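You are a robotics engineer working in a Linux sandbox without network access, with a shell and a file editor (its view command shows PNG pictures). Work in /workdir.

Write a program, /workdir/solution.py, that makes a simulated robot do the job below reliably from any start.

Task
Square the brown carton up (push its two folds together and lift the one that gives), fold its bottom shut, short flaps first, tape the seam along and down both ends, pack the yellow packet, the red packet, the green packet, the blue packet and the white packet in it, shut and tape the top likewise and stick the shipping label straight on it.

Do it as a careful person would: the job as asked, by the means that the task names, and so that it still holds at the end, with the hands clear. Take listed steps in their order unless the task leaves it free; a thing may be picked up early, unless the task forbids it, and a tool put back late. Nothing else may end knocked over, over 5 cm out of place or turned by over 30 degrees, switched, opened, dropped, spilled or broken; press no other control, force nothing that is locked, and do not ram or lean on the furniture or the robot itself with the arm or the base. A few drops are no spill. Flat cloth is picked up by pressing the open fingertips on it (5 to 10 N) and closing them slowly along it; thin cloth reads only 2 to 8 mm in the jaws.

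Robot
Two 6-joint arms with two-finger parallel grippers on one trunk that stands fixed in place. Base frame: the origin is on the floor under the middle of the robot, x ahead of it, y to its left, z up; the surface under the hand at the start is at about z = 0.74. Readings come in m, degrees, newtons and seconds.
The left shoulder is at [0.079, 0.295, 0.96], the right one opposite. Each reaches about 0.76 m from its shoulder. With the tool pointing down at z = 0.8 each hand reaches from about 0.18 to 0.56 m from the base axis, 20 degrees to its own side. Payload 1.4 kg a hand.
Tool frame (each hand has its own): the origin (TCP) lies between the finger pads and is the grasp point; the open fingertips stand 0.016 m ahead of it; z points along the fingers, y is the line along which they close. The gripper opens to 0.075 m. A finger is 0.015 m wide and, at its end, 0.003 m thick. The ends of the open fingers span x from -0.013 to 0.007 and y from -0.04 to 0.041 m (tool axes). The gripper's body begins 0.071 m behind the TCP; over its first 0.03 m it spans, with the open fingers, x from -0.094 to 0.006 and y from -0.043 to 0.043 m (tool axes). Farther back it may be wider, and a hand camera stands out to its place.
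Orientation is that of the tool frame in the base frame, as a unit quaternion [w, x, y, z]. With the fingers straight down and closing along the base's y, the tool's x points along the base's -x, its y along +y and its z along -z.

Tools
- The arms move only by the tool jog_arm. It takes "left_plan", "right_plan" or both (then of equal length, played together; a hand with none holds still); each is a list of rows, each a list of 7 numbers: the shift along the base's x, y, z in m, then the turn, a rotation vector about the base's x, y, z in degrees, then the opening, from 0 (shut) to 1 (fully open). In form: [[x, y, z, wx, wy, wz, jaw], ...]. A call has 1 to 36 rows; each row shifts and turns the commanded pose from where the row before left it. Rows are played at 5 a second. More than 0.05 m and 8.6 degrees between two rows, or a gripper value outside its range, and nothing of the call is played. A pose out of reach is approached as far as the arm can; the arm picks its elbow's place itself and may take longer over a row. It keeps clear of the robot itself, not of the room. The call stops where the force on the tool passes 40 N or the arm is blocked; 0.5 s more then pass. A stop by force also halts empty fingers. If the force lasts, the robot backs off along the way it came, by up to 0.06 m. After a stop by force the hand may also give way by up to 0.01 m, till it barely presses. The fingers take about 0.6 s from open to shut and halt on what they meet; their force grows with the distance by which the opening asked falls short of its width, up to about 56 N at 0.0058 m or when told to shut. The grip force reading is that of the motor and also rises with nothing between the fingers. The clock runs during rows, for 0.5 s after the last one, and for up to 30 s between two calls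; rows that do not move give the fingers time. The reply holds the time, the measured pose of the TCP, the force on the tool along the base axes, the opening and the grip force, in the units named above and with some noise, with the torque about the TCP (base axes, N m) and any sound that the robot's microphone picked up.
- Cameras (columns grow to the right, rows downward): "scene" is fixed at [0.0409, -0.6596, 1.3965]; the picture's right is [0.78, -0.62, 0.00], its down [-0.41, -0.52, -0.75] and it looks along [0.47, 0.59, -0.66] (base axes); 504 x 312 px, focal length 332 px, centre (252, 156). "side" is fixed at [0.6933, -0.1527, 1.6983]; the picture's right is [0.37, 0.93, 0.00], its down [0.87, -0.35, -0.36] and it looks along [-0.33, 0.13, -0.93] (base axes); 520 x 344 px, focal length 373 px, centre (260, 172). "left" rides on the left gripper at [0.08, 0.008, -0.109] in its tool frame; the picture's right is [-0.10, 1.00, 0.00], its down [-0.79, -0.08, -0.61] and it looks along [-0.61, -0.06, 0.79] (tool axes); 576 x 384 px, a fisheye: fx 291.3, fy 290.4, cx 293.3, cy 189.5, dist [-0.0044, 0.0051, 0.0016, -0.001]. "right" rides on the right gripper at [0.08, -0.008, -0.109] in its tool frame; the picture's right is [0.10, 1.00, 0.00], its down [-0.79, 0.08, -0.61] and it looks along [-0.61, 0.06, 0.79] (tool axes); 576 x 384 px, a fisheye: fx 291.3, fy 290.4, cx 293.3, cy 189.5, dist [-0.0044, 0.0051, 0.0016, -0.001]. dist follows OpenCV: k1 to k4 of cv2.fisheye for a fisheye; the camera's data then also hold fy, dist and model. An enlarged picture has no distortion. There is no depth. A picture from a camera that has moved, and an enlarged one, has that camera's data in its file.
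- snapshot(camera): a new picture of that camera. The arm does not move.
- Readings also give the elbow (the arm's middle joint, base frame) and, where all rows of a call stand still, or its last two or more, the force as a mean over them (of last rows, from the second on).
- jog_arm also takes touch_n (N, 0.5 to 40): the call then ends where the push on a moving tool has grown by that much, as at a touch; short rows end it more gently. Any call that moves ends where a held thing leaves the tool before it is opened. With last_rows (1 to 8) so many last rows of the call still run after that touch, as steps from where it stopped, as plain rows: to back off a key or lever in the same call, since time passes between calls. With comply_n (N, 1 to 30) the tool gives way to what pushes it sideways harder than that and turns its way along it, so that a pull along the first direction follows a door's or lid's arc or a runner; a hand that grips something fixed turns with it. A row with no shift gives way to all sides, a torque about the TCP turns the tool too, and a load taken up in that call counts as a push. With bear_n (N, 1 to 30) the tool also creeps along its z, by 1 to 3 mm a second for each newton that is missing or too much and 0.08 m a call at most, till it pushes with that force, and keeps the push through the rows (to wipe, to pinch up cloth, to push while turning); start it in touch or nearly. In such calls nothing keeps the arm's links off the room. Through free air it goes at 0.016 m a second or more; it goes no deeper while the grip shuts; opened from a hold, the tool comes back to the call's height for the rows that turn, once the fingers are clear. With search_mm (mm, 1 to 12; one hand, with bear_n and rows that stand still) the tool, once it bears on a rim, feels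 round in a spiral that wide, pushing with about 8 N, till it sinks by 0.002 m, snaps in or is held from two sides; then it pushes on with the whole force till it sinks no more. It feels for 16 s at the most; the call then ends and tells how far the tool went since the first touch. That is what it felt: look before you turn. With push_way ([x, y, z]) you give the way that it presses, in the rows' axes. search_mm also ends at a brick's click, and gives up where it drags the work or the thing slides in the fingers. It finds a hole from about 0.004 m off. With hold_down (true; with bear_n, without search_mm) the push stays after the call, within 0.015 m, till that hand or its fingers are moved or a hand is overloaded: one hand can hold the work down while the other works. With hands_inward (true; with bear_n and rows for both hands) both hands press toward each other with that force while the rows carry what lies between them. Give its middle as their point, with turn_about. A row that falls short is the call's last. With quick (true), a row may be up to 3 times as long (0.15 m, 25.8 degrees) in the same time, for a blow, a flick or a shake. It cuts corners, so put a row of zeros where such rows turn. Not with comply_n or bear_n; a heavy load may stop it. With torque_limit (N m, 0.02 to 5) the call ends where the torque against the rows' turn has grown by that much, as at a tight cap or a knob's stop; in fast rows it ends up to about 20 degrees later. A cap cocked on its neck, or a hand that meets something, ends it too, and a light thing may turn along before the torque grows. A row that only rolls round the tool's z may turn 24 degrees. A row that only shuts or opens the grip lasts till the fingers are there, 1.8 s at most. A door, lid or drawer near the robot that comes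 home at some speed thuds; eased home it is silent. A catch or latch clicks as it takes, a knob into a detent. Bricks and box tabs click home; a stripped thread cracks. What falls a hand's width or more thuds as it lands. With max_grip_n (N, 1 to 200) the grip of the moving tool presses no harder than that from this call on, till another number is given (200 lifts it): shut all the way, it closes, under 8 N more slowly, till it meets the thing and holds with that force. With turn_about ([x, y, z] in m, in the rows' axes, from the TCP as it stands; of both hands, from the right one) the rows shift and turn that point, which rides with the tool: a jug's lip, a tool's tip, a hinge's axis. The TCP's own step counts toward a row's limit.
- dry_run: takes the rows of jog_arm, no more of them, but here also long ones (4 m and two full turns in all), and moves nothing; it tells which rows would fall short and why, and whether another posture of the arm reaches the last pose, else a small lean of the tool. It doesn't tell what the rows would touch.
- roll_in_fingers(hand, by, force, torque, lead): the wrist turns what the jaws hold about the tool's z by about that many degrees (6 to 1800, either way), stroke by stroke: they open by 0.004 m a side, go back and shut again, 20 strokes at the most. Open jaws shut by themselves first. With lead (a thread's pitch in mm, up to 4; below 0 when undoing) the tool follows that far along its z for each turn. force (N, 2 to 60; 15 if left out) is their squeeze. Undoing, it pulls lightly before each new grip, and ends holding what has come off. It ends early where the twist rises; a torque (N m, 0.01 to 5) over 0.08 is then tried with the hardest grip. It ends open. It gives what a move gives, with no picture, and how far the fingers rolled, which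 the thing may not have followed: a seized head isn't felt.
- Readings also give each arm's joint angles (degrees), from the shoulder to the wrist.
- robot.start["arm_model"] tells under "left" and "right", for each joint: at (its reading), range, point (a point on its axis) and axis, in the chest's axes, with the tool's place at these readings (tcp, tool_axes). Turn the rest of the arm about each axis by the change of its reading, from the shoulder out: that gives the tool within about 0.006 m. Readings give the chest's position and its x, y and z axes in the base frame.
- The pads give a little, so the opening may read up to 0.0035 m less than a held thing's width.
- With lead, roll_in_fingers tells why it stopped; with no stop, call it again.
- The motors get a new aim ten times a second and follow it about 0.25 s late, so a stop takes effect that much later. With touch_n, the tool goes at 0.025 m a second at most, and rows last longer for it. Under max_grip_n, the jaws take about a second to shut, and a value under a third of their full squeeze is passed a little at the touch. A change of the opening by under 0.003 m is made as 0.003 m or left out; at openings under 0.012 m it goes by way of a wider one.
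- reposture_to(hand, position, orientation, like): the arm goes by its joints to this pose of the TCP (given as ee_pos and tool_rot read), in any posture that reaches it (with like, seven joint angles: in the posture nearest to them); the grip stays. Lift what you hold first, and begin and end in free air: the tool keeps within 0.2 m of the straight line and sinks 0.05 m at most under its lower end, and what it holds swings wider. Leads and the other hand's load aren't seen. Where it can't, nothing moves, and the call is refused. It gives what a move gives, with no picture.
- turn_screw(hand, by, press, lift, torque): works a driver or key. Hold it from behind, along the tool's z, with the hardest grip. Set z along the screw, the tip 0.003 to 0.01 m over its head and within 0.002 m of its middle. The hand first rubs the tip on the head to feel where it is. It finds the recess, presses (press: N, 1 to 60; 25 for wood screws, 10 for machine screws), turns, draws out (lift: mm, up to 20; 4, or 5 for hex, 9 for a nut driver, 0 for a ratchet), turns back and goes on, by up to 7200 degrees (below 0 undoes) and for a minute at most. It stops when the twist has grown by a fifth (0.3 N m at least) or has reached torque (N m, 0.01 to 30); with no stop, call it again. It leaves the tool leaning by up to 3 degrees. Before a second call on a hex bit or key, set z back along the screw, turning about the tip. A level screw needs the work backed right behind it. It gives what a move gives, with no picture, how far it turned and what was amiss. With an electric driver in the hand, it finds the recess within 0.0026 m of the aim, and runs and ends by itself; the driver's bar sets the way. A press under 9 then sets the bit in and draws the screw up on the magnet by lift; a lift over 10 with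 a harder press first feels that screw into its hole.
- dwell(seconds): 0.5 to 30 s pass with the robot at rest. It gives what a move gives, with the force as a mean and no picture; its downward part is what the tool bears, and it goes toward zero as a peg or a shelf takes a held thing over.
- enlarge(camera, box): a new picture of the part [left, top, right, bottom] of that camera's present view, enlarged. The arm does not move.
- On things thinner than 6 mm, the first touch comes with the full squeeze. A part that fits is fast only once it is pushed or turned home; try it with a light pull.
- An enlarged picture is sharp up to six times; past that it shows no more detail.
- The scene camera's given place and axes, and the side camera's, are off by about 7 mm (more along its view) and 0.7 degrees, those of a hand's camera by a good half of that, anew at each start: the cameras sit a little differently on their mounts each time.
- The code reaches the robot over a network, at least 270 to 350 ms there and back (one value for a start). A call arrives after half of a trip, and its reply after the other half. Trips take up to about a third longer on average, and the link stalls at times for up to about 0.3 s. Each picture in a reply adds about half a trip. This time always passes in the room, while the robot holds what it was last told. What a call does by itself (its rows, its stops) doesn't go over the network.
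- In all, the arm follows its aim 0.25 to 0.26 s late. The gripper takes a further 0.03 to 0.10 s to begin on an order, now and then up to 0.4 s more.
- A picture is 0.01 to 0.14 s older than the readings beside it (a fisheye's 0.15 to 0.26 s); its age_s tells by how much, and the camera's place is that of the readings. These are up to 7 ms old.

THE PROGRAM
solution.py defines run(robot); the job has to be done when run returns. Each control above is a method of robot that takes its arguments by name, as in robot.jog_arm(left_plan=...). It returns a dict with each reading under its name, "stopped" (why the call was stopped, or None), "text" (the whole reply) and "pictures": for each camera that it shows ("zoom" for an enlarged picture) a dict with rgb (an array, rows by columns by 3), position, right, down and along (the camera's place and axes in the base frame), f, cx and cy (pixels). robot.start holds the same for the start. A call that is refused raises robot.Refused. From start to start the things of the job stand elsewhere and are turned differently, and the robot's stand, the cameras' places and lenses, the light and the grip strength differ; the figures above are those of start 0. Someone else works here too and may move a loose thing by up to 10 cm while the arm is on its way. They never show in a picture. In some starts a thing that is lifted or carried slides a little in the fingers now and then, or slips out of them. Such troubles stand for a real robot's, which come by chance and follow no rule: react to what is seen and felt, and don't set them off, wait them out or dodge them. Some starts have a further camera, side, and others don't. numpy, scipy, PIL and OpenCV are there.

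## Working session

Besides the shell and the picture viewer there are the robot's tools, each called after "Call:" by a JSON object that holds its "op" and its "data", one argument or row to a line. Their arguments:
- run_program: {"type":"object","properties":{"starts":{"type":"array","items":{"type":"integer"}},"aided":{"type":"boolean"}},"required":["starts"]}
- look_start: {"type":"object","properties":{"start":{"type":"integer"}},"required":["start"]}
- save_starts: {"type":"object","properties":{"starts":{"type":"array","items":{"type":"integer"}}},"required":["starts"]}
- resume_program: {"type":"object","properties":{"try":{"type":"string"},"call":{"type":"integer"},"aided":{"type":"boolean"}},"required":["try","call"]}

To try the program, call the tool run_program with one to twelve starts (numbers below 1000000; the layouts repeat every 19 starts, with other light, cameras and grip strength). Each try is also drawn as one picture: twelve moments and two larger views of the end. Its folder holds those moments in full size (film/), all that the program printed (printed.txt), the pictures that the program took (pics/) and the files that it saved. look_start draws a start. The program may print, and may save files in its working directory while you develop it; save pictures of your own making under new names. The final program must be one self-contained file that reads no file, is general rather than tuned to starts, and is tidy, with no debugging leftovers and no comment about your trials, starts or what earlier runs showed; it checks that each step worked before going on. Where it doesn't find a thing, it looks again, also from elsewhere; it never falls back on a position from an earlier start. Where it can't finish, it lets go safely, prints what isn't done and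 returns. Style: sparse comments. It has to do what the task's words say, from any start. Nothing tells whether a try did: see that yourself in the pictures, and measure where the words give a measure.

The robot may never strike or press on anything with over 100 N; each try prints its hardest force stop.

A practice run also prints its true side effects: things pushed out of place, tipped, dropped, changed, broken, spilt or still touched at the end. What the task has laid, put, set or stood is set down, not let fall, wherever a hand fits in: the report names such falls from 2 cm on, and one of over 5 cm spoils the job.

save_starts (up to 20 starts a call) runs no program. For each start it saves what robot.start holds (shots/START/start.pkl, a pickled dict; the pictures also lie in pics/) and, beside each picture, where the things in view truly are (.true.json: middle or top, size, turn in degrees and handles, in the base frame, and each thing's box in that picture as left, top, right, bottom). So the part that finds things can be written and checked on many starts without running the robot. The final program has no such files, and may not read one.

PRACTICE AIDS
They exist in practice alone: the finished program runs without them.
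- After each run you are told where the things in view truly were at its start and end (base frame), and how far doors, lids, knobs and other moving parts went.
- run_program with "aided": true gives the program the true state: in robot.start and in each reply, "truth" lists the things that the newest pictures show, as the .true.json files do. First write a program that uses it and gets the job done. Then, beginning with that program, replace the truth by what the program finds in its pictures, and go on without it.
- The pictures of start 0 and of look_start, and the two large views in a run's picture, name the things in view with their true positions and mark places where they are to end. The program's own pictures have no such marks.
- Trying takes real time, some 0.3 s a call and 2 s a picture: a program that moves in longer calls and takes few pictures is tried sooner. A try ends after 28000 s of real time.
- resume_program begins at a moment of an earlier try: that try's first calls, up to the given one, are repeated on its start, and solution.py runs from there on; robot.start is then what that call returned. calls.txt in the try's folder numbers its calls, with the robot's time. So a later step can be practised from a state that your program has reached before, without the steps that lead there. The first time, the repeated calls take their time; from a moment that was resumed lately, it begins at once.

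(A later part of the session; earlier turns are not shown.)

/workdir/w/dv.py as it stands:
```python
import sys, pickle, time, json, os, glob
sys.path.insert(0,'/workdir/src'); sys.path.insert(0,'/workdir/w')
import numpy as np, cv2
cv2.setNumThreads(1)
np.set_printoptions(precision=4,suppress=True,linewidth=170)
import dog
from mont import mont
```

```bash
cd /workdir; cat src/room.py src/arm.py
```

```text
from sight import *

# ---------------------------------------------------------------- the room

UNEXPLORED = [Box(pose((0.65, 0, TABLE)), (1, 2, 0.2)), Box(pose((0.8, 0, 0.9)), (0.44, 2, 0.6))]
RESTING = (PACKET, PACKET[[0, 2, 1]], PACKET[[1, 2, 0]])
FEEDER_IN_LABEL = pose((0, 0.026, -0.0375))
GOOD = 0.5


def step_in(profile, first, last):
    """The index from first to last at which a profile rises most."""
    return max(range(max(first, 3), min(last, len(profile) - 3)), key=lambda k: sum(profile[k:k + 3]) - sum(profile[k - 3:k]))


def shift_between(A, B):
    return norm((A - B)[:3, 3]) + 0.001 * abs(wrap(heading(A[:, 0]) - heading(B[:, 0]), 180))


def outline(box):
    return [apply(box.T, p) for p in block(2 * box.half + 0.01)]


class Room:
    """What stands where, as far as it has been seen."""

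    def __init__(self, rig):
        self.rig, self.eyes = rig, Eyes(rig)
        self.where, self.size, self.carton = {}, {colour: PACKET for colour in COLOURS}, None
        self.guesses, self.views, self.missing = [], [], set()
        self.edge = self.right_edge = self.wood = None
        rig.things['unexplored'] = UNEXPLORED

    def parts(self, name, T):
        if name == 'gun':
            return [Box(T @ pose(middle), size) for middle, size in GUN_BOXES]
        if name == 'label':
            return [Box(T @ FEEDER_IN_LABEL, FEEDER), Box(T, (*LABEL, 0.002))]
        return [Box(T, self.size[name])]

    def put(self, name, T):
        self.where[name], self.rig.things[name] = T, self.parts(name, T)

    def put_carton(self, carton):
        self.carton, self.rig.things['carton'] = carton, carton.boxes()

    def tour(self, spread=0):
        """Pictures of the whole table by both hands."""
        pictures = []
        for h in HANDS:
            self.rig.park(OTHER[h])
            for q in LOOKING_POSTURES + self.rig.rng.uniform(-spread, spread, LOOKING_POSTURES.shape):
                self.rig.travel(h, q, STROKE)
                pictures.append(self.eyes.take(h))
        return pictures

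    def viewpoint(self, h, points, earlier=(), ignore=(), rise=(40, 88)):
        """A posture from which the camera has a free view of the points, unlike the earlier ones."""
        rig, arm, n, between = self.rig, self.rig.arm[h], 3000, self.rig.rng.uniform
        middle = points.mean(0)
        radius = norm(points - middle).max()
        turn, up, tilt, roll = np.radians([between(0, 360, n), between(*rise, n), between(10, 26, n), between(0, 360, n)])
        way = np.stack([np.cos(turn) * np.cos(up), np.sin(turn) * np.cos(up), np.sin(up)], -1)
        sight = np.stack([-np.sin(tilt), between(-0.25, 0.25, n), np.cos(tilt)], -1)
        R = tool(-way, np.stack([np.cos(roll), np.sin(roll), 0 * roll], -1)) @ np.swapaxes(tool(sight, X), 1, 2)
        eye = middle + way * (between(0.2, 0.33, (n, 1)) + 0.7 * radius)
        q, margin = arm.ik(pose(eye - R @ self.eyes.mount[h][:3, 3], R))
        keep = (margin > 6) & (np.abs(q[:, 4] - 90) < 65) & (eye[:, 0] > SHELF.half[0])
        q, eye, way, R = q[keep], eye[keep], way[keep], R[keep] @ self.eyes.mount[h][:3, :3]
        seen = self.eyes.bare[h].shows((points - eye[:, None]) @ R)
        cost = norm((q - rig.joints(h)) * (1.5, 1.5, 1, 0.7, 0.7, 0.5)) / 500 + 0.5 * norm(eye - middle)
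        for picture in earlier:
            cost += 2 * np.maximum(way @ unit(picture.T[:3, 3] - middle) - 0.7, 0)
        best = np.argsort(cost - seen.mean(1))[:150]
        best = best[rig.clearance(h, q[best], jaw=STROKE) > 0.025][:40]
        require(len(best), f'the {h} hand finds no place to look from')
        rays = points[:, None] + (eye[best, None, None] - points[:, None]) * np.linspace(0.05, 0.95, 16)[:, None]
        rays = np.pad(rays, ((0, 0),) * 3 + ((0, 1),), constant_values=0.008)
        other = rig.arm[OTHER[h]].balls(rig.joints(OTHER[h]))
        clear = (gap(rays, other) > 0) & (box_gap(rays, rig.boxes(('unexplored', *ignore))) > 0)
        return q[best[np.argmin(cost[best] - (seen[best] & clear).mean(1))]]

    def look(self, hands, points, **how):
        pictures = []
        for h in hands:
            self.rig.travel(h, self.viewpoint(h, points, pictures, **how), STROKE)
            pictures.append(self.eyes.take(h))
            self.rig.idle.add(h)
        return pictures

    def clutter(self, but=()):
        """Polygons that may look like card."""
        boxes = [box for name, boxes in self.rig.things.items() if name not in ('carton', 'unexplored', *but) for box in boxes]
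        return [traced(rectangle(0.1, 1.2, self.wood - 0.005, 1, TABLE), 10)] + [p for box in boxes for p in outline(box)]

    def survey(self, pictures):
        table, card = (fused(pictures, kind, TABLE) for kind in ('table', 'card'))
        row, column = (lambda x: round((x - SEARCH_CORNER[0]) / SEARCH_RES)), (lambda y: round((y - SEARCH_CORNER[1]) / SEARCH_RES))
        top = np.maximum(table, card)
        near = step_in(top[:, column(-0.5):column(0.3)].mean(1), row(0.1), row(0.36))
        wood = step_in((card - table)[near + 3:near + 110].mean(0), column(0.1), column(0.5))
        right = step_in(top[near + 3:near + 70].mean(0), wood - 235, wood - 215)
        self.edge = SEARCH_CORNER[0] + near * SEARCH_RES
        self.right_edge, self.wood = SEARCH_CORNER[1] + vec(right, wood) * SEARCH_RES
        x, y, yaw = grid(self.edge + np.arange(0.36, 0.6, 0.012), self.wood - np.arange(0.25, 0.72, 0.015), range(-15, 16, 3)).T
        sheet = leaflet_among(pictures, placed(x, y, TABLE, yaw)) @ LEAFLET_SLOPE
        self.rig.things['leaflet'] = [Box(sheet @ pose((0.15, 0, -0.045)), (0.32, 0.44, 0.1))]
        for name in ('gun', 'label', 'green', 'blue', 'red', 'yellow', 'white'):
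            if not self.pick_out(name, pictures):
                self.hunt(name)
        x, y, yaw = search(pictures, FLAT_SHAPE, TABLE, range(-175, 0, 5), 1, lambda x, y: y < self.wood - 0.15)[0]
        self.put_carton(Carton(x, y, yaw, shear=FLAT_SHEAR))
        self.fit_carton(best_views(pictures, self.carton.shape(), 5), [self.carton])
        del self.rig.things['unexplored']

    def forms(self, name, tumbled):
        """(shape, height of its origin, size) for the ways in which a thing may lie."""
        if name in COLOURS:
            return ([(packet_shape(name, size), TABLE + size[2] / 2, size) for size in RESTING] if tumbled
                    else [(packet_shape(name), TABLE + PACKET[2] / 2, PACKET)])
        return [(GUN_SHAPE, TABLE + 0.029, None) if name == 'gun' else (LABEL_SHAPE, TABLE + FEEDER[2], None)]

    def on_flat(self, x, y):
        flat = self.carton
        return flat is not None and flat.shear > 80 and bool((np.abs(apply(inv(flat.at(0)), (x, y, 0))[:2]) < (0.2, 0.13)).all())

    def pick_out(self, name, pictures, near=None, tumbled=False):
        """Finds a thing in pictures, anywhere or where it was; True if it is there."""
        others = self.rig.boxes((name, 'carton', 'unexplored', *self.missing))
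        yaws = range(-140, -39, 10) if name == 'label' else range(0, 360, 10)

        def vacant(x, y):
            free = [box.distance(np.stack([x, y, 0 * x + TABLE + 0.02], -1)) > 0.012 for box in others] + [x > self.edge]
            if tumbled and name in self.where:
                free.append(np.hypot(x - self.where[name][0, 3], y - self.where[name][1, 3]) < 0.28)
            return np.all(free, 0)

        results = []
        for shape, z, size in self.forms(name, tumbled):
            for start in search(pictures, shape, z, yaws, 3, vacant) if near is None else [vec(*near[:2, 3], heading(near[:, 0]))]:
                def place(v):
                    return placed(v[0], v[1], z + 0.01 * (name in COLOURS and self.on_flat(*start[:2])), v[2])

                views = best_views(pictures, moved(shape, place(start)), 4)
                if len(views) > tumbled:
                    v, quality = fit(views, lambda v: moved(shape, place(v)), start, (0.006, 0.006, 4))
                    if (near is not None or vacant(*v[:2])) and (size is None or colour_of(views, place(v), size) == name):
                        results.append((quality, place(v), size))
                        if quality > 0.7:
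                            break
        quality, T, size = max(results, key=lambda r: r[0], default=(0, None, None))
        if quality < GOOD:
            return False
        self.size[name] = size
        self.put(name, T)
        self.missing.discard(name)
        return True

    def again(self, name, pictures):
        """Finds a thing that has been seen before."""
        return any(self.pick_out(name, pictures, near, tumbled) for tumbled in (False, True)[:1 + (name in COLOURS)]
                   for near in (self.where[name], None))

    def check(self, h, name):
        """Makes sure of a thing's place with this hand's camera, from where it is or else from better places."""
        picture, before = self.eyes.take(h), self.where[name]
        if self.pick_out(name, [picture], before) and shift_between(before, self.where[name]) < 0.02:
            return True
        self.put(name, before)
        if not self.again(name, [picture] + self.look([h, h], circle(before[:3, 3], 0.12, 8), ignore=[name])):
            self.lose(name, before[:3, 3])
            raise Trouble(f'the {name} is not where it was')
        return False

    def drag(self, h, name, top, way):
        """A fingertip on a thing's top draws it this way along the table."""
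        rig, out = self.rig, level(heading(top - self.rig.arm[h].base))
        path = [rig.arm[h].nearest(tip(top + s * way, tool(out * tan(30) - Z, -out)), keep=8) for s in np.linspace(0, 1, 6)]
        rig.travel(h, rig.arm[h].nearest(hover(path[0], 0.05)), 0)
        rig.move(h, [hover(path[0], 0.01), Press(path[0], -Z * 8)], step=0.008, hold=1)
        self.put(name, shifted(self.where[name], way))
        rig.move(h, [Press(T, 5 * unit(way) - Z * 9) for T in path], step=0.008, hold=1)
        rig.move(h, [path[-1], hover(path[-1], 0.06)], step=0.012)
        self.hunt(name)

    def lose(self, name, near):
        self.where[name] = placed(*near[:2], TABLE, 0)
        self.rig.things[name] = [Box(self.where[name], (0.2, 0.2, 0.12))]
        self.missing.add(name)

    def in_carton(self, colour, pictures):
        """Finds a packet that lies in the open carton."""
        a, w, layer, yaw = grid(np.linspace(-0.07, 0.07, 15), np.linspace(-0.04, 0.04, 9), (0.5, 1.5), range(0, 180, 45)).T
        places = self.carton.at(FLOOR) @ placed(a, w, layer * PACKET[2], yaw)
        shares = np.max([coloured(p, colour, places, PACKET) for p in pictures], 0)
        if shares.max() < (0.6 if colour == 'white' else 0.3):
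            return False
        self.put(colour, places[shares.argmax()])
        self.missing.discard(colour)
        return True

    def hunt(self, name):
        """Looks for a thing round its last place, in the carton and then all over the table."""
        inside = name in COLOURS and self.carton and self.carton.standing and self.carton.floored
        places = [vec(self.edge + x, y, TABLE) for y in (0.2, -0.05, -0.4) for x in (0.13, 0.37)]
        if name in self.where:
            last = self.where[name][:3, 3]
            places = [last] + ([self.carton.at(FLOOR)[:3, 3]] if inside else []) + sorted(places, key=lambda p: norm(p - last))
        for place in places:
            h, within = 'left' if place[1] > -0.1 else 'right', inside and self.carton.covers(place)
            self.rig.park(OTHER[h])
            pictures = self.look([h, h], circle(place, 0.07 if within else 0.12, 8), ignore=[name])
            if within and self.in_carton(name, pictures):
                return
            if any(self.pick_out(name, pictures, None, tumbled) for tumbled in (False, True)[:1 + (name in COLOURS)]):
                return
        raise Trouble(f'the {name} is nowhere to be seen')

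    def fit_carton(self, pictures, guesses, free=(), reach=0.0):
        """Fits the best of the guesses, tried within reach of where they stand; True if that matches."""
        names, clutter = ('x', 'y', 'yaw', *free), self.clutter()
        windows = [Window(p, guesses[0].shape(), reach + 0.1, clutter) for p in pictures]
        span = np.arange(-reach, reach + 0.001, 0.03)
        guesses = [replace(c, x=c.x + dx, y=c.y + dy) for c in guesses for dx, dy in grid(span, span)]
        guess = max(guesses, key=lambda c: sum(w.score(shape) for shape in [c.shape()] for w in windows))

        def carton_at(v):
            carton = replace(guess, **dict(zip(names, map(float, v))))
            return replace(carton, shear=FLAT_SHEAR if carton.shear > 80 else max(carton.shear, -45))

        v, quality = fit(pictures, lambda v: carton_at(v).shape(), [getattr(guess, name) for name in names],
                         (0.012, 0.012, 4) + (8,) * len(free), clutter)
        if quality > GOOD:
            self.put_carton(carton_at(v))
        return quality > GOOD

    def see_carton(self, hands=HANDS, free=()):
        guesses, self.views, reach = self.guesses or [self.carton], [], 0
        for _ in range(3):
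            self.views += self.look(hands, guesses[0].plates()[[0, 1, 3, 4, 6, 7, 9, 10], 2:].reshape(-1, 3), ignore=['carton'])
            if not self.fit_carton(self.views, guesses, free, reach):
                reach += 0.12
            elif min(math.hypot(c.x - self.carton.x, c.y - self.carton.y) for c in guesses) > 0.05:
                guesses, reach = [self.carton] + guesses, 0
            else:
                if any(c.floored and not c.standing for c in guesses):
                    self.tell_way_up()
                self.guesses = []
                return self.carton
        raise Trouble('the carton is not as expected')

    def on_top(self, kind, z, across):
        """How much of a band along the carton's top shows this kind of surface in the last views."""
        points = apply(self.carton.at(z), grid(np.linspace(-0.11, 0.11, 23), np.linspace(-across, across, 5), [0]))
        seen = votes(self.views, kind, points)
        return (seen > 0).sum() / max((seen != 0).sum(), 1)

    def tell_way_up(self):
        """With one end shut the outline is much the same every way up, but the top is taped, plain or open."""
        seen = self.carton
        if self.on_top('tape', TABLE + 0.189, 0.01) > 0.4:
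            carton = Carton(seen.x, seen.y, seen.yaw, standing=True, near=90, far=90, ends=90)
        else:
            carton = Carton(seen.x, seen.y, seen.yaw, standing=self.on_top('lit', TABLE + 0.18, 0.05) < 0.55, floored=True)
        if carton != seen and not self.fit_carton(self.views, [carton]):
            self.put_carton(carton)
from geo import *

# ---------------------------------------------------------------- kinematics

UPPER, FORE, RISE, WRIST = 0.264, 0.245, 0.06, 0.074
TCP_FROM_WRIST = vec(0.044, 0, 0.1664)
STIFFNESS = vec(1.8, 4, 4, 0.33, 0.19, 0.2)
SAG = vec(0, 0.9, 0, 1.8, 4, 0)
PLAY = vec(0, 0, 0, 0.18, 0, 0)
STROKE = 0.075
FINGERTIP = vec(0, 0, 0.016)
DOWN = tool(-Z, -X)
SHELF = Box(pose((0, 0, 0.465)), (0.33, 0.876, 0.8))

HULL_BALLS = np.array([
    [0, 0, 0.008, 0.008], [-0.008, 0, -0.01, 0.016], [-0.02, 0, -0.035, 0.03],
    [-0.02, 0.025, -0.07, 0.03], [-0.02, -0.025, -0.07, 0.03], [-0.07, 0.025, -0.07, 0.028],
    [-0.07, -0.025, -0.07, 0.028], [-0.044, 0, -0.11, 0.033], [-0.044, 0, -0.145, 0.036],
    [0.02, 0, -0.12, 0.01], [0.05, 0, -0.12, 0.01], [0.085, 0, -0.12, 0.017]])
FINGER_BALLS = np.array([[x, r, z, r] for z, r, xs in (
    (0.013, 0.0025, (0.004, -0.005)), (0.002, 0.0035, (0.003, -0.015)), (-0.011, 0.0045, (0.002, -0.012, -0.027)),
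    (-0.026, 0.007, (-0.001, -0.02, -0.039)), (-0.043, 0.0095, (-0.003, -0.03, -0.057)),
    (-0.061, 0.011, (-0.005, -0.032, -0.058, -0.083))) for x in xs])
PLATE_BALLS = np.array([[x, y, -0.08, 0.012] for x in (-0.005, -0.044, -0.083) for y in (-0.032, 0, 0.032)])
LEANS = np.array([np.eye(3)] + [rot(axis, a) for a in (2, 4, 6, 9, 12, 15, 19, 24, 30, 37, 45, 55)
                                for axis in grid(*[(-1, 0, 1)] * 3) if axis.any()])


def hand_balls(opening):
    finger = FINGER_BALLS + (0, opening / 2, 0, 0)
    return np.vstack([finger, finger * (1, -1, 1, 1), PLATE_BALLS, HULL_BALLS[7:]])


def carried(T, balls):
    p = apply(T, balls[:, :3])
    return np.concatenate([p, np.broadcast_to(balls[:, 3:], p.shape[:-1] + (1,))], -1)


def gap(A, B):
    d = norm(A[..., :, None, :3] - B[..., None, :, :3])
    return (d - A[..., :, None, 3] - B[..., None, :, 3]).min((-1, -2))


def box_gap(balls, boxes):
    out = np.ones(balls.shape[:-2])
    for box in boxes:
        out = np.minimum(out, (box.distance(balls[..., :3]) - balls[..., 3]).min(-1))
    return out


def trunk_gap(B):
    """Clearance from the room that the robot keeps free round its pole and shelf."""
    pole = np.hypot(B[..., 0], B[..., 1]) - 0.025
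    return (np.minimum(pole, SHELF.distance(B[..., :3])) - B[..., 3]).min(-1)


class Arm:
    """One arm; poses and joint sets may be stacked."""
    USED = [0, 1, 3, 4, 5, 6]

    def __init__(self, side, model, chest):
        self.s = SIDE[side]
        self.lo, self.hi = np.array(model['range'])[self.USED].T
        self.base = np.array(model['point'][0]) * (1, 1, 0) + chest
        self.offset, self.shift = np.zeros(6), np.zeros(3)
        self.zeroed = self.ik(pose((0.33, -0.2 * self.s, 0.9), DOWN))[0]

    def frames(self, q):
        """Tool pose, a point on each joint and each joint's axis."""
        a = np.radians(np.asarray(q, float))[..., None]
        s, turn = self.s, self.s * a[..., 0, :]
        out, side = X * np.cos(turn) + Y * np.sin(turn), Y * np.cos(turn) - X * np.sin(turn)

        def ahead(pitch):
            return out * np.cos(pitch) - Z * np.sin(pitch)

        p1 = a[..., 1, :] - np.pi / 2
        p2 = p1 + a[..., 2, :]
        p3 = p2 + a[..., 3, :]
        shoulder = self.base + 0.02 * out
        elbow = shoulder + UPPER * ahead(p1)
        knuckle = elbow + FORE * ahead(p2) + RISE * ahead(p2 - np.pi / 2)
        wrist = knuckle + WRIST * ahead(p3)
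        x0 = ahead(p3 + np.pi / 2)
        z = ahead(p3) * np.sin(a[..., 4, :]) + s * side * np.cos(a[..., 4, :])
        x = x0 * np.cos(a[..., 5, :]) + s * np.cross(z, x0) * np.sin(a[..., 5, :])
        T = np.zeros(out.shape[:-1] + (4, 4))
        T[..., :3, :3] = np.stack([x, np.cross(z, x), z], -1)
        T[..., :3, 3] = wrist + T[..., :3, :3] @ TCP_FROM_WRIST
        T[..., 3, 3] = 1
        pts = np.stack([self.base + 0 * out, shoulder, elbow, knuckle, wrist, wrist], -2)
        return T, pts, np.stack([s * Z + 0 * out, side, side, side, s * x0, s * z], -2)

    def fk(self, q):
        return self.frames(q)[0]

    def ik(self, T):
        """Joint angles for T, and the degrees left to the nearest limit (below 0: out of reach)."""
        T = np.asarray(T)
        x, z = T[..., :3, 0], T[..., :3, 2]
        w = T[..., :3, 3] - T[..., :3, :3] @ TCP_FROM_WRIST - self.base
        turn = np.arctan2(w[..., 1], w[..., 0])
        out = X * np.cos(turn)[..., None] + Y * np.sin(turn)[..., None]
        pitch = np.arctan2(-z[..., 2], dot(z, out))
        x0 = -out * np.sin(pitch)[..., None] - Z * np.cos(pitch)[..., None]
        r = dot(w, out) - 0.02 - WRIST * np.cos(pitch)
        h = w[..., 2] + WRIST * np.sin(pitch)
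        fore, kink = math.hypot(FORE, RISE), math.atan2(RISE, FORE)
        c, unshifted = (((r + out @ d) ** 2 + (h + d[2]) ** 2 - UPPER ** 2 - fore ** 2) / (2 * UPPER * fore) for d in (0 * Z, self.shift))
        bend = np.arccos(np.clip(c, -1, 1))
        j2 = np.arctan2(r, h) - np.arctan2(fore * np.sin(bend), UPPER + fore * np.cos(bend))
        j3 = bend + kink
        q = np.degrees(np.stack([
            self.s * turn, j2, j3, wrap(pitch - j2 - j3 + np.pi / 2, 2 * np.pi),
            np.arccos(np.clip(self.s * dot(z, np.cross(Z, out)), -1, 1)),
            self.s * np.arctan2(dot(np.cross(x0, x), z), dot(x0, x))], -1))
        return q, np.minimum(self.margin(q), (0.98 - np.maximum(c, unshifted)) * 150)

    def margin(self, q):
        return np.minimum(q - self.offset - self.lo, self.hi + self.offset - q).min(-1)

    def nearest(self, T, point=FINGERTIP, keep=5):
        """T, leaned about a point of the tool as little as it takes to be in reach."""
        C = np.tile(T, (len(LEANS), 1, 1))
        C[:, :3, :3] = T[:3, :3] @ LEANS
        C[:, :3, 3] = apply(T, point) - C[:, :3, :3] @ point
        margin = self.ik(C)[1]
        first = np.argmax(margin >= min(keep, margin.max()))
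        ring = slice(0, 1) if first == 0 else slice(first, first + 26 - (first - 1) % 26)
        return C[ring][margin[ring].argmax()]

    def give(self, q, point, force):
        """How far (degrees) the command has to lead q to exert this force at this point."""
        _, pts, axes = self.frames(q)
        lever = np.asarray(point)[..., None, :] - pts
        return dot(np.cross(axes, lever), np.asarray(force)[..., None, :]) / STIFFNESS

    def error(self, q):
        """How far (degrees) the joints stand from what their motors read: zero offset, sag and play."""
        lever = self.give(q, apply(self.fk(q), vec(-0.04, 0, -0.1)), -Z) * STIFFNESS
        return self.offset + SAG * lever + PLAY * np.tanh(lever / 0.005)

    def cancelling(self, offset):
        """The shift of the base that makes up for these offsets in the middle of the work space."""
        return (self.fk(self.zeroed) - self.fk(self.zeroed + offset))[:3, 3]

    def true(self, read):
        return read + self.error(read)

    def motor(self, q, lead=0):
        return np.clip(q - self.error(q) + lead, self.lo + 0.7, self.hi - 0.7)

    def balls(self, q, hand=HULL_BALLS):
        """Spheres (x, y, z, radius) that cover the arm; the hand's come last."""
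        T, p, axes = self.frames(q)
        housing = p[..., 4, :] - 0.04 * self.s * axes[..., 4, :]
        parts = []
        for a, b, radius, n in ((p[..., 1, :], p[..., 2, :], 0.042, 6), (p[..., 2, :], p[..., 3, :], 0.04, 7),
                                (housing, p[..., 4, :], 0.037, 2)):
            line = a[..., None, :] + np.linspace(0, 1, n)[:, None] * (b - a)[..., None, :]
            parts.append(np.concatenate([line, np.full(line.shape[:-1] + (1,), radius)], -1))
        return np.concatenate(parts + [carried(T, hand)], -2)
```

```bash
cd /workdir; cat lc; cat w/real.py | head -120; ./lc 106_start43 '== step 9' 70 230
```

```text
#!/bin/bash
# lc [run] [from] [n]: compact log
d=$(/workdir/last); [ -n "$1" ] && [ "$1" != . ] && d=$(ls -d /workdir/runs/$1*|head -1)
awk "/${2:-.}/,0" $d/log.txt | sed "s/[bflr]B=90 \?//g;s/bW=92 //;s/[lr]W=88 \?//g;s/'size.*'yaw'/yaw/;s/tilt90 //;s/ cpu0\..//;s/  */ /g" | cut -c1-${4:-210} | head -${3:-90}
"""dev harness: runs the job's steps on the simulator, logs belief against truth, saves states for resume"""
from hz import *
import job as jobm, room as roomm, traceback
from job import *
S=os.getcwd().split('start')[-1]
PARTS=lambda J:dict(job=J,rig=J.rig,room=J.room,eyes=J.room.eyes,carton=J.carton,packets=J.packets,tape=J.tape,label=J.label)
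REFS=('robot','rig','room','eyes','packets','tape','label')
def dump(J): return {k:{a:b for a,b in o.__dict__.items() if a not in REFS and a!='views' and not(k=='job' and a=='carton') and not callable(b)} for k,o in PARTS(J).items()}
def restore(J,D):
    for k,o in PARTS(J).items(): o.__dict__.update(D[k])
def fresh(r,since=8): return {k:t for k,t in r.truth.items() if t['at']>=r.time-since}
def cartonerr(r,c,since=8):
    T=fresh(r,since); P=c.plates().mean(1)[::3]; d=[]; s=''
    for k,t in T.items():
        if k=='brown carton' or (k.startswith('brown carton') and k.endswith('wall')):
            e=P-vec(*t['centre']); d.append(e[norm(e).argmin()])
    if d: s+='err%s'%(1000*np.mean(d,0)).round().astype(int)
    if 'brown carton' in T: s+=' dyaw%.1f tilt%s'%(wrap(c.yaw-T['brown carton']['yaw'],180),T['brown carton'].get('tilt'))
    return s+' '+' '.join('%s=%d'%(k[13:].replace(' flap','').replace(' bottom','B').replace(' top','T').replace(' wall','W').replace('ight','').replace('eft','').replace('ront','').replace('ack',''),round(t['now'])) for k,t in sorted(T.items()) if k.startswith('brown carton ') and 'now' in t and abs(t['now'])>2)
def cs(c): return '(%.3f %.3f %.0f sh%.0f %s%s e%.0f n%.0f f%.0f)'%(c.x,c.y,c.yaw,c.shear,'S' if c.standing else 'L','F' if c.floored else '',c.ends,c.near,c.far)
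NAMES={'gun':'red tape gun','label':'shipping label',**{c:c+' packet' for c in COLOURS}}
def thingerr(r,name,T,since=8):
    t=fresh(r,since).get(NAMES[name])
    return 'err%s dyaw%.1f'%((1000*(T[:3,3]-vec(*t['centre']))).round().astype(int),wrap(heading(T[:,0])-t['yaw'],180))+(' tilt%s'%t['tilt'] if t.get('tilt') else '') if t else 'no truth'
def overlay(p,shape):
    im=p.rgb.copy(); im[p.hidden]=im[p.hidden]//2
    for _,polys in shape:
        for q in polys: cv2.polylines(im,[np.rint(np.clip(p.project(q),-3000,3000)*16).astype(np.int32)],True,(0,255,0),1,cv2.LINE_AA,4)
    return im[...,::-1]
def bare(pics):
    import copy; out=[copy.copy(p) for p in pics]
    for p in out: p.colours=None
    return out
def spy(J,r):
    R=J.room; fc=R.fit_carton; po=R.pick_out
    if not hasattr(roomm,'fit0'): roomm.fit0=roomm.fit
    def rfit(*a,**k): v=roomm.fit0(*a,**k); R.quality=v[1]; return v
    roomm.fit=rfit
    def fit_carton(pictures,guesses,*a,**k):
        t0=time.process_time(); ok=fc(pictures,guesses,*a,**k); c=R.carton
        print('  #%d fit %s q%.2f'%(r.n,ok,R.quality),cs(c),cartonerr(r,c,60 if len(pictures)>4 else 12),'cpu%.1f'%(time.process_time()-t0))
        cv2.imwrite('fit%d.jpg'%r.n,np.hstack([overlay(p,c.shape()) for p in pictures[-3:]]))
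        pickle.dump((bare(pictures),guesses,a,k,dump(J),fresh(r,12)),open('fit%d.pkl'%r.n,'wb'))
        return ok
    def pick_out(name,pictures,*a,**k):
        ok=po(name,pictures,*a,**k)
        print('  #%d see %s %s'%(r.n,name,ok),R.where[name][:2,3].round(3) if ok else '',thingerr(r,name,R.where[name],90 if len(pictures)>4 else 8) if ok else '')
        if len(pictures)<5: pickle.dump((bare(pictures),name,a,k,dump(J),fresh(r,12)),open('see%d.pkl'%r.n,'wb'))
        return ok
    R.fit_carton,R.pick_out=fit_carton,pick_out
    import things as th
    if not hasattr(th,'fit0'): th.fit0=th.fit
    def fit(*a,**k):
        v=th.fit0(*a,**k)
        if len(a[2])==3: print('   fit3',np.round(v[0],3),'q%.2f'%v[1])
        return v
    th.fit=fit
    ot=R.on_top
    def on_top(*a): v=ot(*a); print('   on_top',a[0],'%.2f'%v); return v
    R.on_top=on_top; R.__dict__.setdefault('views',[])
    tp=J.tape; sg=tp.sight; sk=tp.stroke
    def sight(*a):
        try: sg(*a)
        finally: d=tp.grasp@inv(TAPING); print('   sight droop %.1f'%np.degrees(-logr(d[:3,:3])[1]),'shift',(1000*(tp.grasp-TAPING)[:3,3]).round(1))
    def stroke(name,*a,**k): v=sk(name,*a,**k); roller(J,name+' ['+v+']'); return v
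    tp.sight,tp.stroke=sight,stroke
def glance(r,tag):
    ims=[snap(r,c).rgb for c in r.cams]; cv2.imwrite('step_%s.jpg'%tag,np.hstack([i[:312] for i in ims])[...,::-1])
def nearstate(t):
    f=min(glob.glob('/workdir/states/%s/*.pkl'%S),key=lambda f:abs(float(f.split('/')[-1][:-4])-t)); print('state',f,t); return f
def roller(J,tag=''):
    rig=J.rig; G=inv(J.room.carton.rim())@rig.tool('right')@inv(J.tape.grasp); p=apply(G,ROLLER)*1000; F=rig.force('right')@J.room.carton.rim()[:3,:3]
    print('      roller %s a%.0f w%.0f z%.0f lean%.0f side%.0f yaw%.0f F%s tq%s o%.4f'%(tag,*p,np.degrees(np.arctan2(G[0,0],-G[2,0])),np.degrees(np.arcsin(G[2,2])),np.degrees(np.arcsin(G[0,2])),F.round(),(vec(*rig.reply['right_wrist_torque'])@J.room.carton.rim()[:3,:3]).round(2),rig.opening('right')))
def begin(robot,limit=5400):
    r=Shim(robot,limit); os.makedirs('/workdir/states/'+S,exist_ok=True)
    if 'arm_model' in r.start and r.time<1: r.first=dict(r.start); J=Job(r); k=0
    else:
        if 'time_s' not in r.start: raise SystemExit('no time in start')
        k,r.n,r.first,D=pickle.load(open(nearstate(r.time),'rb')); r.start=r.first; J=Job(r); restore(J,D)
    r.cams=[c for c in('side','scene') if c in r.first['pictures']]
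    spy(J,r); return r,J,k
def mark(r,J,k,tag=''):
    J.rig.call('dwell',seconds=.5)
    pickle.dump((k,r.n,r.first,dump(J)),open('/workdir/states/%s/%.1f.pkl'%(S,r.time),'wb')); print('== step %d %s call %d t%.0f'%(k,tag,r.n,r.time))
def go(robot,upto=99,tries=1,hook=None):
    r,J,k0=begin(robot)
    if hook: hook(r,J)
    steps=J.steps()
    for k in range(k0,min(upto+1,len(steps))):
        what,step,*a=steps[k]
        if k>k0: mark(r,J,k,what)
        left=[tries(k) if callable(tries) else tries]
        def logged(f):
            def g(*a):
                if left[0]<=0: raise Trouble('no tries left')
                try: f(*a)
                except Trouble as e:
                    left[0]-=1
                    print('!! TROUBLE',what,':',e,[l.name+':%d'%l.lineno for l in traceback.extract_tb(e.__traceback__)[1:]],'call',r.n); glance(r,'trouble%d'%r.n)
                    for h in HANDS: show(J.rig,h)
                    raise
            return g
        jobm.print=lambda *a:None
        ok=J.attempt(what,logged(step),*a,mend=logged(J.recover))
        glance(r,k)
        if J.room.carton and k>2: print('   now',cs(J.room.carton),cartonerr(r,J.room.carton,3))
        if k==0 and ok: R=J.room; print('   edge %.3f right %.3f wood %.3f leaflet'%(R.edge,R.right_edge,R.wood),J.rig.things['leaflet'][0].T[:2,3].round(2),'agree',R.eyes.agreeing.astype(int)); pickle.dump(dump(J),open('/workdir/states/survey%d.pkl'%(int(S)%19),'wb'))
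        if not ok: print('STOPPED at step',k); return r,J
    mark(r,J,k+1,'end'); return r,J
def chatty(r,J,truth=True):
    p=J.rig.play
    def play(paths,*a,**k):
        try: return p(paths,*a,**k)
        finally:
            s=''
            for h in paths:
                T=J.rig.tool(h); e=(J.rig.read(h)-J.rig.sent[h])[:3,3]*1000
                s+=' %s%s e%s %.0f° F%s'%(h[0],apply(T,FINGERTIP).round(3),e.round().astype(int),angle(J.rig.read(h),J.rig.sent[h]),J.rig.force(h).round().astype(int))
            if truth and (len(paths)>1 or truth>1): snap(r,r.cams[0]); s+=' '+' '.join(x for x in cartonerr(r,J.room.carton,.1).split() if '=' in x or 'tilt' in x)
            print('    #%d'%r.n,s)
== step 9 packing the yellow packet call 461 t916
 #465 see yellow True [0.33 0.051] err[ 2 -1 0] dyaw-0.2
!! TROUBLE packing the yellow packet : the yellow packet is not in the fingers ['pack:82', 'pack:165', 'move:104', 'pick:67'] call 467
 t936 l p[0.316 0.036 0.776] e[-13. -16. 11.] er6.7 F[-0.2 -3.9 17.7] o0.0092 g12 q[ 39 40 101 38 83 39]
 t936 r p[ 0.266 -0.471 1.002] e[-4. -0. 2.] er0.8 F[-1.1 0.9 1.3] o0.0749 g0 q[-35 7 92 80 89 -35]
 #484 fit True q0.88 (0.439 -0.175 -40 sh0 SF e0 n0 f0) err[ 6 -3 1] dyaw1.0
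 #497 see yellow True [0.389 0.016] err[ 3 -2 0] dyaw-0.3
 >> 982s ["left hand out of reach, approached as far as the arm can: row 14 (row 14: the arm would meet the robot's body; short by 0.009 m and 3.0 degrees)"]
!! TROUBLE packing the yellow packet : left hand out of reach, approached as far as the arm can: row 14 (row 14: the arm would meet the robot's body; short by 0.009 m and 3.0 degrees) ['pack:82', 'pack:165', 'move:104', 'pick:57',
 t982 l p[0.324 0.024 0.833] e[0. 0. 0.] er0.0 F[-1.6 2.3 1.8] o0.0749 g0 q[ 61 19 129 4 134 49]
 t982 r p[ 0.269 -0.472 1.003] e[0. 0. 0.] er0.0 F[-0.9 1.1 -1.2] o0.0749 g0 q[-35 8 92 80 89 -34]
 >> 984s ["left hand out of reach, approached as far as the arm can: row 1 (row 1: the arm would meet the robot's body; short by 0.013 m and 0.0 degrees)"]
!! TROUBLE packing the yellow packet : left hand out of reach, approached as far as the arm can: row 1 (row 1: the arm would meet the robot's body; short by 0.013 m and 0.0 degrees) ['recover:115', 'let_go:105', 'withdraw:260', 'm
 t984 l p[0.325 0.024 0.833] e[0. 0. 0.] er0.0 F[-1.6 3.1 3.2] o0.0749 g0 q[ 61 19 129 4 134 49]
 t984 r p[ 0.269 -0.472 1.003] e[0. 0. 0.] er0.0 F[-1.1 1.4 -1.8] o0.0749 g0 q[-35 8 92 80 89 -34]
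 >> 986s ["left hand out of reach, approached as far as the arm can: row 1 (row 1: the arm would meet the robot's body; short by 0.012 m and 0.0 degrees)"]
!! TROUBLE packing the yellow packet : left hand out of reach, approached as far as the arm can: row 1 (row 1: the arm would meet the robot's body; short by 0.012 m and 0.0 degrees) ['recover:115', 'let_go:105', 'withdraw:260', 'm
 t986 l p[0.325 0.024 0.833] e[0. 0. 0.] er0.0 F[-1.6 1.7 2.5] o0.0749 g0 q[ 61 19 129 4 134 49]
 t986 r p[ 0.269 -0.472 1.003] e[0. 0. 0.] er0.0 F[-1.7 0.5 -1.2] o0.0749 g0 q[-35 8 92 80 89 -34]
 now (0.439 -0.175 -40 sh0 SF e0 n0 f0) err[ 5 -3 1] dyaw1.0 
STOPPED at step 9
```

```bash
cd /workdir; grep -h -A3 "robot's body" runs/10[0-6]_*/log.txt | grep -E 'TROUBLE| l p| r p' | cut -c1-220 | head -40; cat w/t110.py
```

```text
!! TROUBLE packing the yellow packet : left hand out of reach, approached as far as the arm can: row 14 (row 14: the arm would meet the robot's body; short by 0.009 m and 3.0 degrees) ['pack:82', 'pack:165', 'move:104', 
   t982 l p[0.324 0.024 0.833] e[0. 0. 0.] er0.0 F[-1.6  2.3  1.8] o0.0749 g0 q[ 61  19 129   4 134  49]
   t982 r p[ 0.269 -0.472  1.003] e[0. 0. 0.] er0.0 F[-0.9  1.1 -1.2] o0.0749 g0 q[-35   8  92  80  89 -34]
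!! TROUBLE packing the yellow packet : left hand out of reach, approached as far as the arm can: row 1 (row 1: the arm would meet the robot's body; short by 0.013 m and 0.0 degrees) ['recover:115', 'let_go:105', 'withdra
   t984 l p[0.325 0.024 0.833] e[0. 0. 0.] er0.0 F[-1.6  3.1  3.2] o0.0749 g0 q[ 61  19 129   4 134  49]
   t984 r p[ 0.269 -0.472  1.003] e[0. 0. 0.] er0.0 F[-1.1  1.4 -1.8] o0.0749 g0 q[-35   8  92  80  89 -34]
!! TROUBLE packing the yellow packet : left hand out of reach, approached as far as the arm can: row 1 (row 1: the arm would meet the robot's body; short by 0.012 m and 0.0 degrees) ['recover:115', 'let_go:105', 'withdra
   t986 l p[0.325 0.024 0.833] e[0. 0. 0.] er0.0 F[-1.6  1.7  2.5] o0.0749 g0 q[ 61  19 129   4 134  49]
   t986 r p[ 0.269 -0.472  1.003] e[0. 0. 0.] er0.0 F[-1.7  0.5 -1.2] o0.0749 g0 q[-35   8  92  80  89 -34]
!! TROUBLE sticking the label on : left hand out of reach, approached as far as the arm can: row 2 (row 2: the arm would meet the robot's body; short by 0.008 m and 0.0 degrees) ['stick_label:89', 'place_for:268', 'slide
   t1615 l p[ 0.221 -0.138  0.807] e[0. 0. 0.] er0.0 F[ 1.8 -6.4 -3.1] o0.0000 g0 q[ 72  29 118   3 107  95]
   t1615 r p[ 0.473 -0.34   0.814] e[0. 0. 0.] er0.0 F[-8.1  0.5  0.4] o0.0749 g0 q[-6 41 87 44 95 35]
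!! TROUBLE sticking the label on : left hand out of reach, approached as far as the arm can: row 2 (row 2: the arm would meet the robot's body; short by 0.005 m and 0.0 degrees) ['stick_label:89', 'place_for:268', 'slide
   t1685 l p[ 0.222 -0.135  0.806] e[0. 0. 0.] er0.0 F[ 2.8 -5.  -2.1] o0.0000 g0 q[ 72  29 119   3 107  95]
   t1685 r p[ 0.47  -0.343  0.812] e[0. 0. 0.] er0.0 F[-8.   1.4  1.5] o0.0749 g0 q[-9 54 67 65 86 31]
from sim import *
import real,json,glob,re
def state(d,step):
    t=float(re.search(r'== step %d .* t(\d+)'%step,open(d+'/log.txt').read()).group(1)); S=d.split('start')[1]
    f=min(glob.glob('/workdir/states/%s/*.pkl'%S),key=lambda f:abs(float(f.split('/')[-1][:-4])-t)); k,n,first,D=pickle.load(open(f,'rb'))
    F=Fake(0); F.start=first; J=Job(F); real.restore(J,D); return J
def picfiles(d):
    calls=[int(l.split()[0]) for l in open(d+'/calls.txt') if 'snapshot' in l]
    fs=sorted((f for f in glob.glob(d+'/pics/*.json') if not f.split('/')[-1].startswith('000') and 'true' not in f),key=lambda f:int(f.split('/')[-1].split('_')[0]))
    return dict(zip(calls,fs))
def pic(J,d,n,opening=.058):
    F=picfiles(d); n=max(k for k in F if k<=n and F[k].split('_')[-1][:-5] in HANDS); f=F[n]
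    h=f.split('_')[-1][:-5]; j=json.load(open(f)); j['rgb']=cv2.imread(f[:-4]+'png')[...,::-1]
    p=Picture(h,j); E=J.room.eyes; a=J.rig.arm[h]; p.state={h:(a.ik(shifted(p.T@inv(E.drawn[h]),a.shift))[0],opening,NO_BALLS)}; E.locate(p); return p
if __name__=='__main__':
  ims=[]
  for S in (19,20,21,22,23,30,33,34,35,36):
    d='/workdir/runs/103_start%d'%S; log=open(d+'/log.txt').read(); J=state(d,13); row=[]
    ends=[int(re.search(r'== step %d .* call (\d+)'%k,log).group(1))-1 if '== step %d '%k in log else int(re.search(r'not seen in the carton.*call (\d+)',log).group(1)) for k in range(10,15)]
    P=[pic(J,d,n) for n in ends]
    for k,c in enumerate(COLOURS):
        place=J.packets.slot(c)[0]; place=J.room.carton.at(place[2,3])@inv(J.room.carton.at(0))@placed(*place[:2,3],0,J.room.carton.yaw); 
        place=placed(*J.packets.slot(c)[0][:2,3],FLOOR+.017+.034*(c=='white'),J.room.carton.yaw)
        pts=apply(place,grid(np.linspace(-.4,.4,9),np.linspace(-.4,.4,7),[.5])*PACKET)
        v=[votes([p],c.replace('white','pale'),pts).mean() for p in (P[k],P[k-1] if k else P[k])]; row.append('%s %.2f/%.2f'%(c[0],*v))
    print(S,*row)
    if S in(23,33,19): ims.append(np.vstack([real.overlay(P[4],moved(packet_shape('white')[:1],place))[:300,130:450],np.dstack([np.uint8(127+127*evidence(P[4],'white top'))]*3)[:300,130:450]]))
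  cv2.imwrite('/tmp/a.jpg',np.hstack(ims))
```

```bash
cd /workdir; cat src/geo.py; cat w/hz.py
```

```text
"""Squares up a flat carton, tapes its bottom, packs five packets, tapes its top and labels it."""
import itertools
import math
import re
from dataclasses import dataclass, replace

import cv2
import numpy as np
from scipy.optimize import minimize
from scipy.sparse.csgraph import dijkstra
from scipy.spatial.transform import Rotation

X, Y, Z = np.eye(3)
HANDS = ('left', 'right')
SIDE = {'left': -1, 'right': 1}
OTHER = {'left': 'right', 'right': 'left'}
TABLE = 0.74


class Trouble(Exception):
    """A step did not go as it should."""


def require(condition, otherwise):
    if not condition:
        raise Trouble(otherwise)


# ---------------------------------------------------------------- geometry

def vec(*a):
    return np.array(a, float)


def sin(deg):
    return math.sin(math.radians(deg))


def cos(deg):
    return math.cos(math.radians(deg))


def tan(deg):
    return math.tan(math.radians(deg))


def norm(v):
    return np.linalg.norm(v, axis=-1)


def dot(a, b):
    return np.sum(a * b, -1)


def unit(v):
    return v / (norm(v)[..., None] + 1e-12)


def rotv(v):
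    return cv2.Rodrigues(np.asarray(v, float))[0]


def rot(axis, deg):
    return rotv(unit(axis) * math.radians(deg))


def logr(R):
    return Rotation.from_matrix(R).as_rotvec()


def angle(A, B):
    return math.degrees(math.acos(np.clip((np.sum(A[:3, :3] * B[:3, :3]) - 1) / 2, -1, 1)))


def pose(p=(0, 0, 0), R=np.eye(3)):
    T = np.zeros(R.shape[:-2] + (4, 4))
    T[..., :3, :3], T[..., :3, 3], T[..., 3, 3] = R, p, 1
    return T


def placed(x, y, z, yaw):
    """Upright pose; the arguments may be arrays."""
    x, y, z, a = np.broadcast_arrays(x, y, z, np.radians(yaw))
    T = np.zeros(x.shape + (4, 4))
    T[..., 0, 0] = T[..., 1, 1] = np.cos(a)
    T[..., 1, 0], T[..., 0, 1] = np.sin(a), -np.sin(a)
    T[..., 2, 2] = T[..., 3, 3] = 1
    T[..., :3, 3] = np.stack([x, y, z], -1)
    return T


def inv(T):
    R = T[:3, :3].T
    return pose(-R @ T[:3, 3], R)


def apply(T, P):
    P = np.asarray(P, float)
    if P.ndim == 1:
        return T[..., :3, :3] @ P + T[..., :3, 3]
    return P @ np.swapaxes(T[..., :3, :3], -1, -2) + T[..., None, :3, 3]


def about(point, axis, deg):
    R = rot(axis, deg)
    return pose(point - R @ point, R)


def shifted(T, d):
    T = np.array(T)
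    T[..., :3, 3] += d
    return T


def backed(T, d):
    """T drawn back along its fingers."""
    return shifted(T, -d * T[..., :3, 2])


def hover(T, d=0.08):
    return shifted(T, d * unit(Z - T[..., :3, 2]))


def tool(z, x):
    """Orientation with the fingers along z and the camera side as near to x as can be."""
    z = unit(z)
    x = unit(x - dot(x, z)[..., None] * z)
    return np.stack([x, np.cross(z, x), z], -1)


def tip(p, R):
    """Tool pose that has the fingers' ends at p."""
    return pose(p - R[:, 2] * 0.016, R)


def blend(A, B, s):
    w = logr(B[:3, :3] @ A[:3, :3].T)
    return pose(A[:3, 3] + s * (B[:3, 3] - A[:3, 3]), rotv(s * w) @ A[:3, :3])


def wrap(a, period=360.0):
    return (a + period / 2) % period - period / 2


def heading(v):
    return math.degrees(math.atan2(v[1], v[0]))


def level(deg):
    return vec(cos(deg), sin(deg), 0)


def grid(*axes):
    return np.stack(np.meshgrid(*axes, indexing='ij'), -1).reshape(-1, len(axes)).astype(float)


class Box:
    def __init__(self, T, size):
        self.T, self.half = T, np.asarray(size, float) / 2

    def distance(self, P):
        d = np.abs((P - self.T[:3, 3]) @ self.T[:3, :3]) - self.half
        return norm(np.maximum(d, 0)) + np.minimum(d.max(-1), 0)

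    def corners(self):
        return apply(self.T, grid(*[(-h, h) for h in self.half]))
from dv import *
from sight import *
class Shim:
    """robot with watchdog, call counter and the newest truth"""
    def __init__(s,robot,limit):
        sys.stdout=open('log.txt','w',buffering=1); dog.start(limit,200)
        s._r=robot; s.Refused=robot.Refused; s.start=dict(robot.start); s.n=0; s.truth={}; s.time=s.start.get('time_s',0); s.note(s.start)
    def note(s,r):
        s.time=r.get('time_s',s.time)
        for t in r.get('truth') or []: s.truth[t['name']]=dict(t,at=s.time)
    def __getattr__(s,n):
        a=getattr(s._r,n)
        def f(**kw):
            dog.pet(); r=a(**kw); dog.pet(); s.n+=1; s.note(r)
            if n not in('snapshot','enlarge'):
                extra=[l[:200] for l in r['text'].split('\n') if l and l.replace('rip','').strip(', ')!='heard:' and not l.startswith(('stops so far','stopped in','left_','right_','time_s','chest','left joints allow','right joints allow'))]
                if extra: print('   >> %.0fs'%s.time,extra)
            return r
        return f
OFF0={'left':vec(-.2,.3,-.3,.9,.1,-.2),'right':vec(-.6,.2,0,.4,-1.2,2.8)}
def rig0(robot,limit=900):
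    r=Shim(robot,limit); S=pickle.load(open('/workdir/shots/0/start.pkl','rb'))
    if 'left_ee_pos' not in r.start: r.start=r.dwell(seconds=.5)
    r.start.setdefault('arm_model',S['arm_model']); r.start.setdefault('chest position',S['chest position'])
    rig=Rig(r)
    for h in HANDS: rig.correct(h,OFF0[h],0*X)
    return r,rig
def show(rig,h,tag=''):
    T=rig.tool(h); e=(rig.read(h)-rig.sent[h])[:3,3]*1000
    print('  %s t%.0f %s p%s e%s er%.1f F%s o%.4f g%.0f q%s'%(tag,rig.reply['time_s'],h[0],T[:3,3].round(3),e.round(),angle(rig.read(h),rig.sent[h]),rig.force(h),rig.opening(h),rig.reply[h+'_finger_force'],rig.joints(h).round().astype(int)))
def snap(r,cam,name=None):
    p=r.snapshot(camera=cam)['pictures'][cam]
    if name: cv2.imwrite(name+'.png',p['rgb'][...,::-1])
    return Picture(cam,p)
def zoomat(r,cam,P,rad,name):
    c=snap(r,cam); uv=c.project(np.asarray(P,float)); k=rad/norm(P-c.T[:3,3])*c.f[0]
    p=r.enlarge(camera=cam,box=[int(b) for b in(max(0,uv[0]-k*1.5),max(0,uv[1]-k),min(c.w,uv[0]+k*1.5),min(c.h,uv[1]+k))])['pictures']['zoom']
    cv2.imwrite(name+'.png',p['rgb'][...,::-1])
def tell(r,word,cams=('side','scene')):
    for c in cams: snap(r,c)
    for k,t in r.truth.items():
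        if any(w in k for w in word.split('|')) and t['at']>r.time-3: print('    ',{a:b for a,b in t.items() if a not in('box','at')})
```

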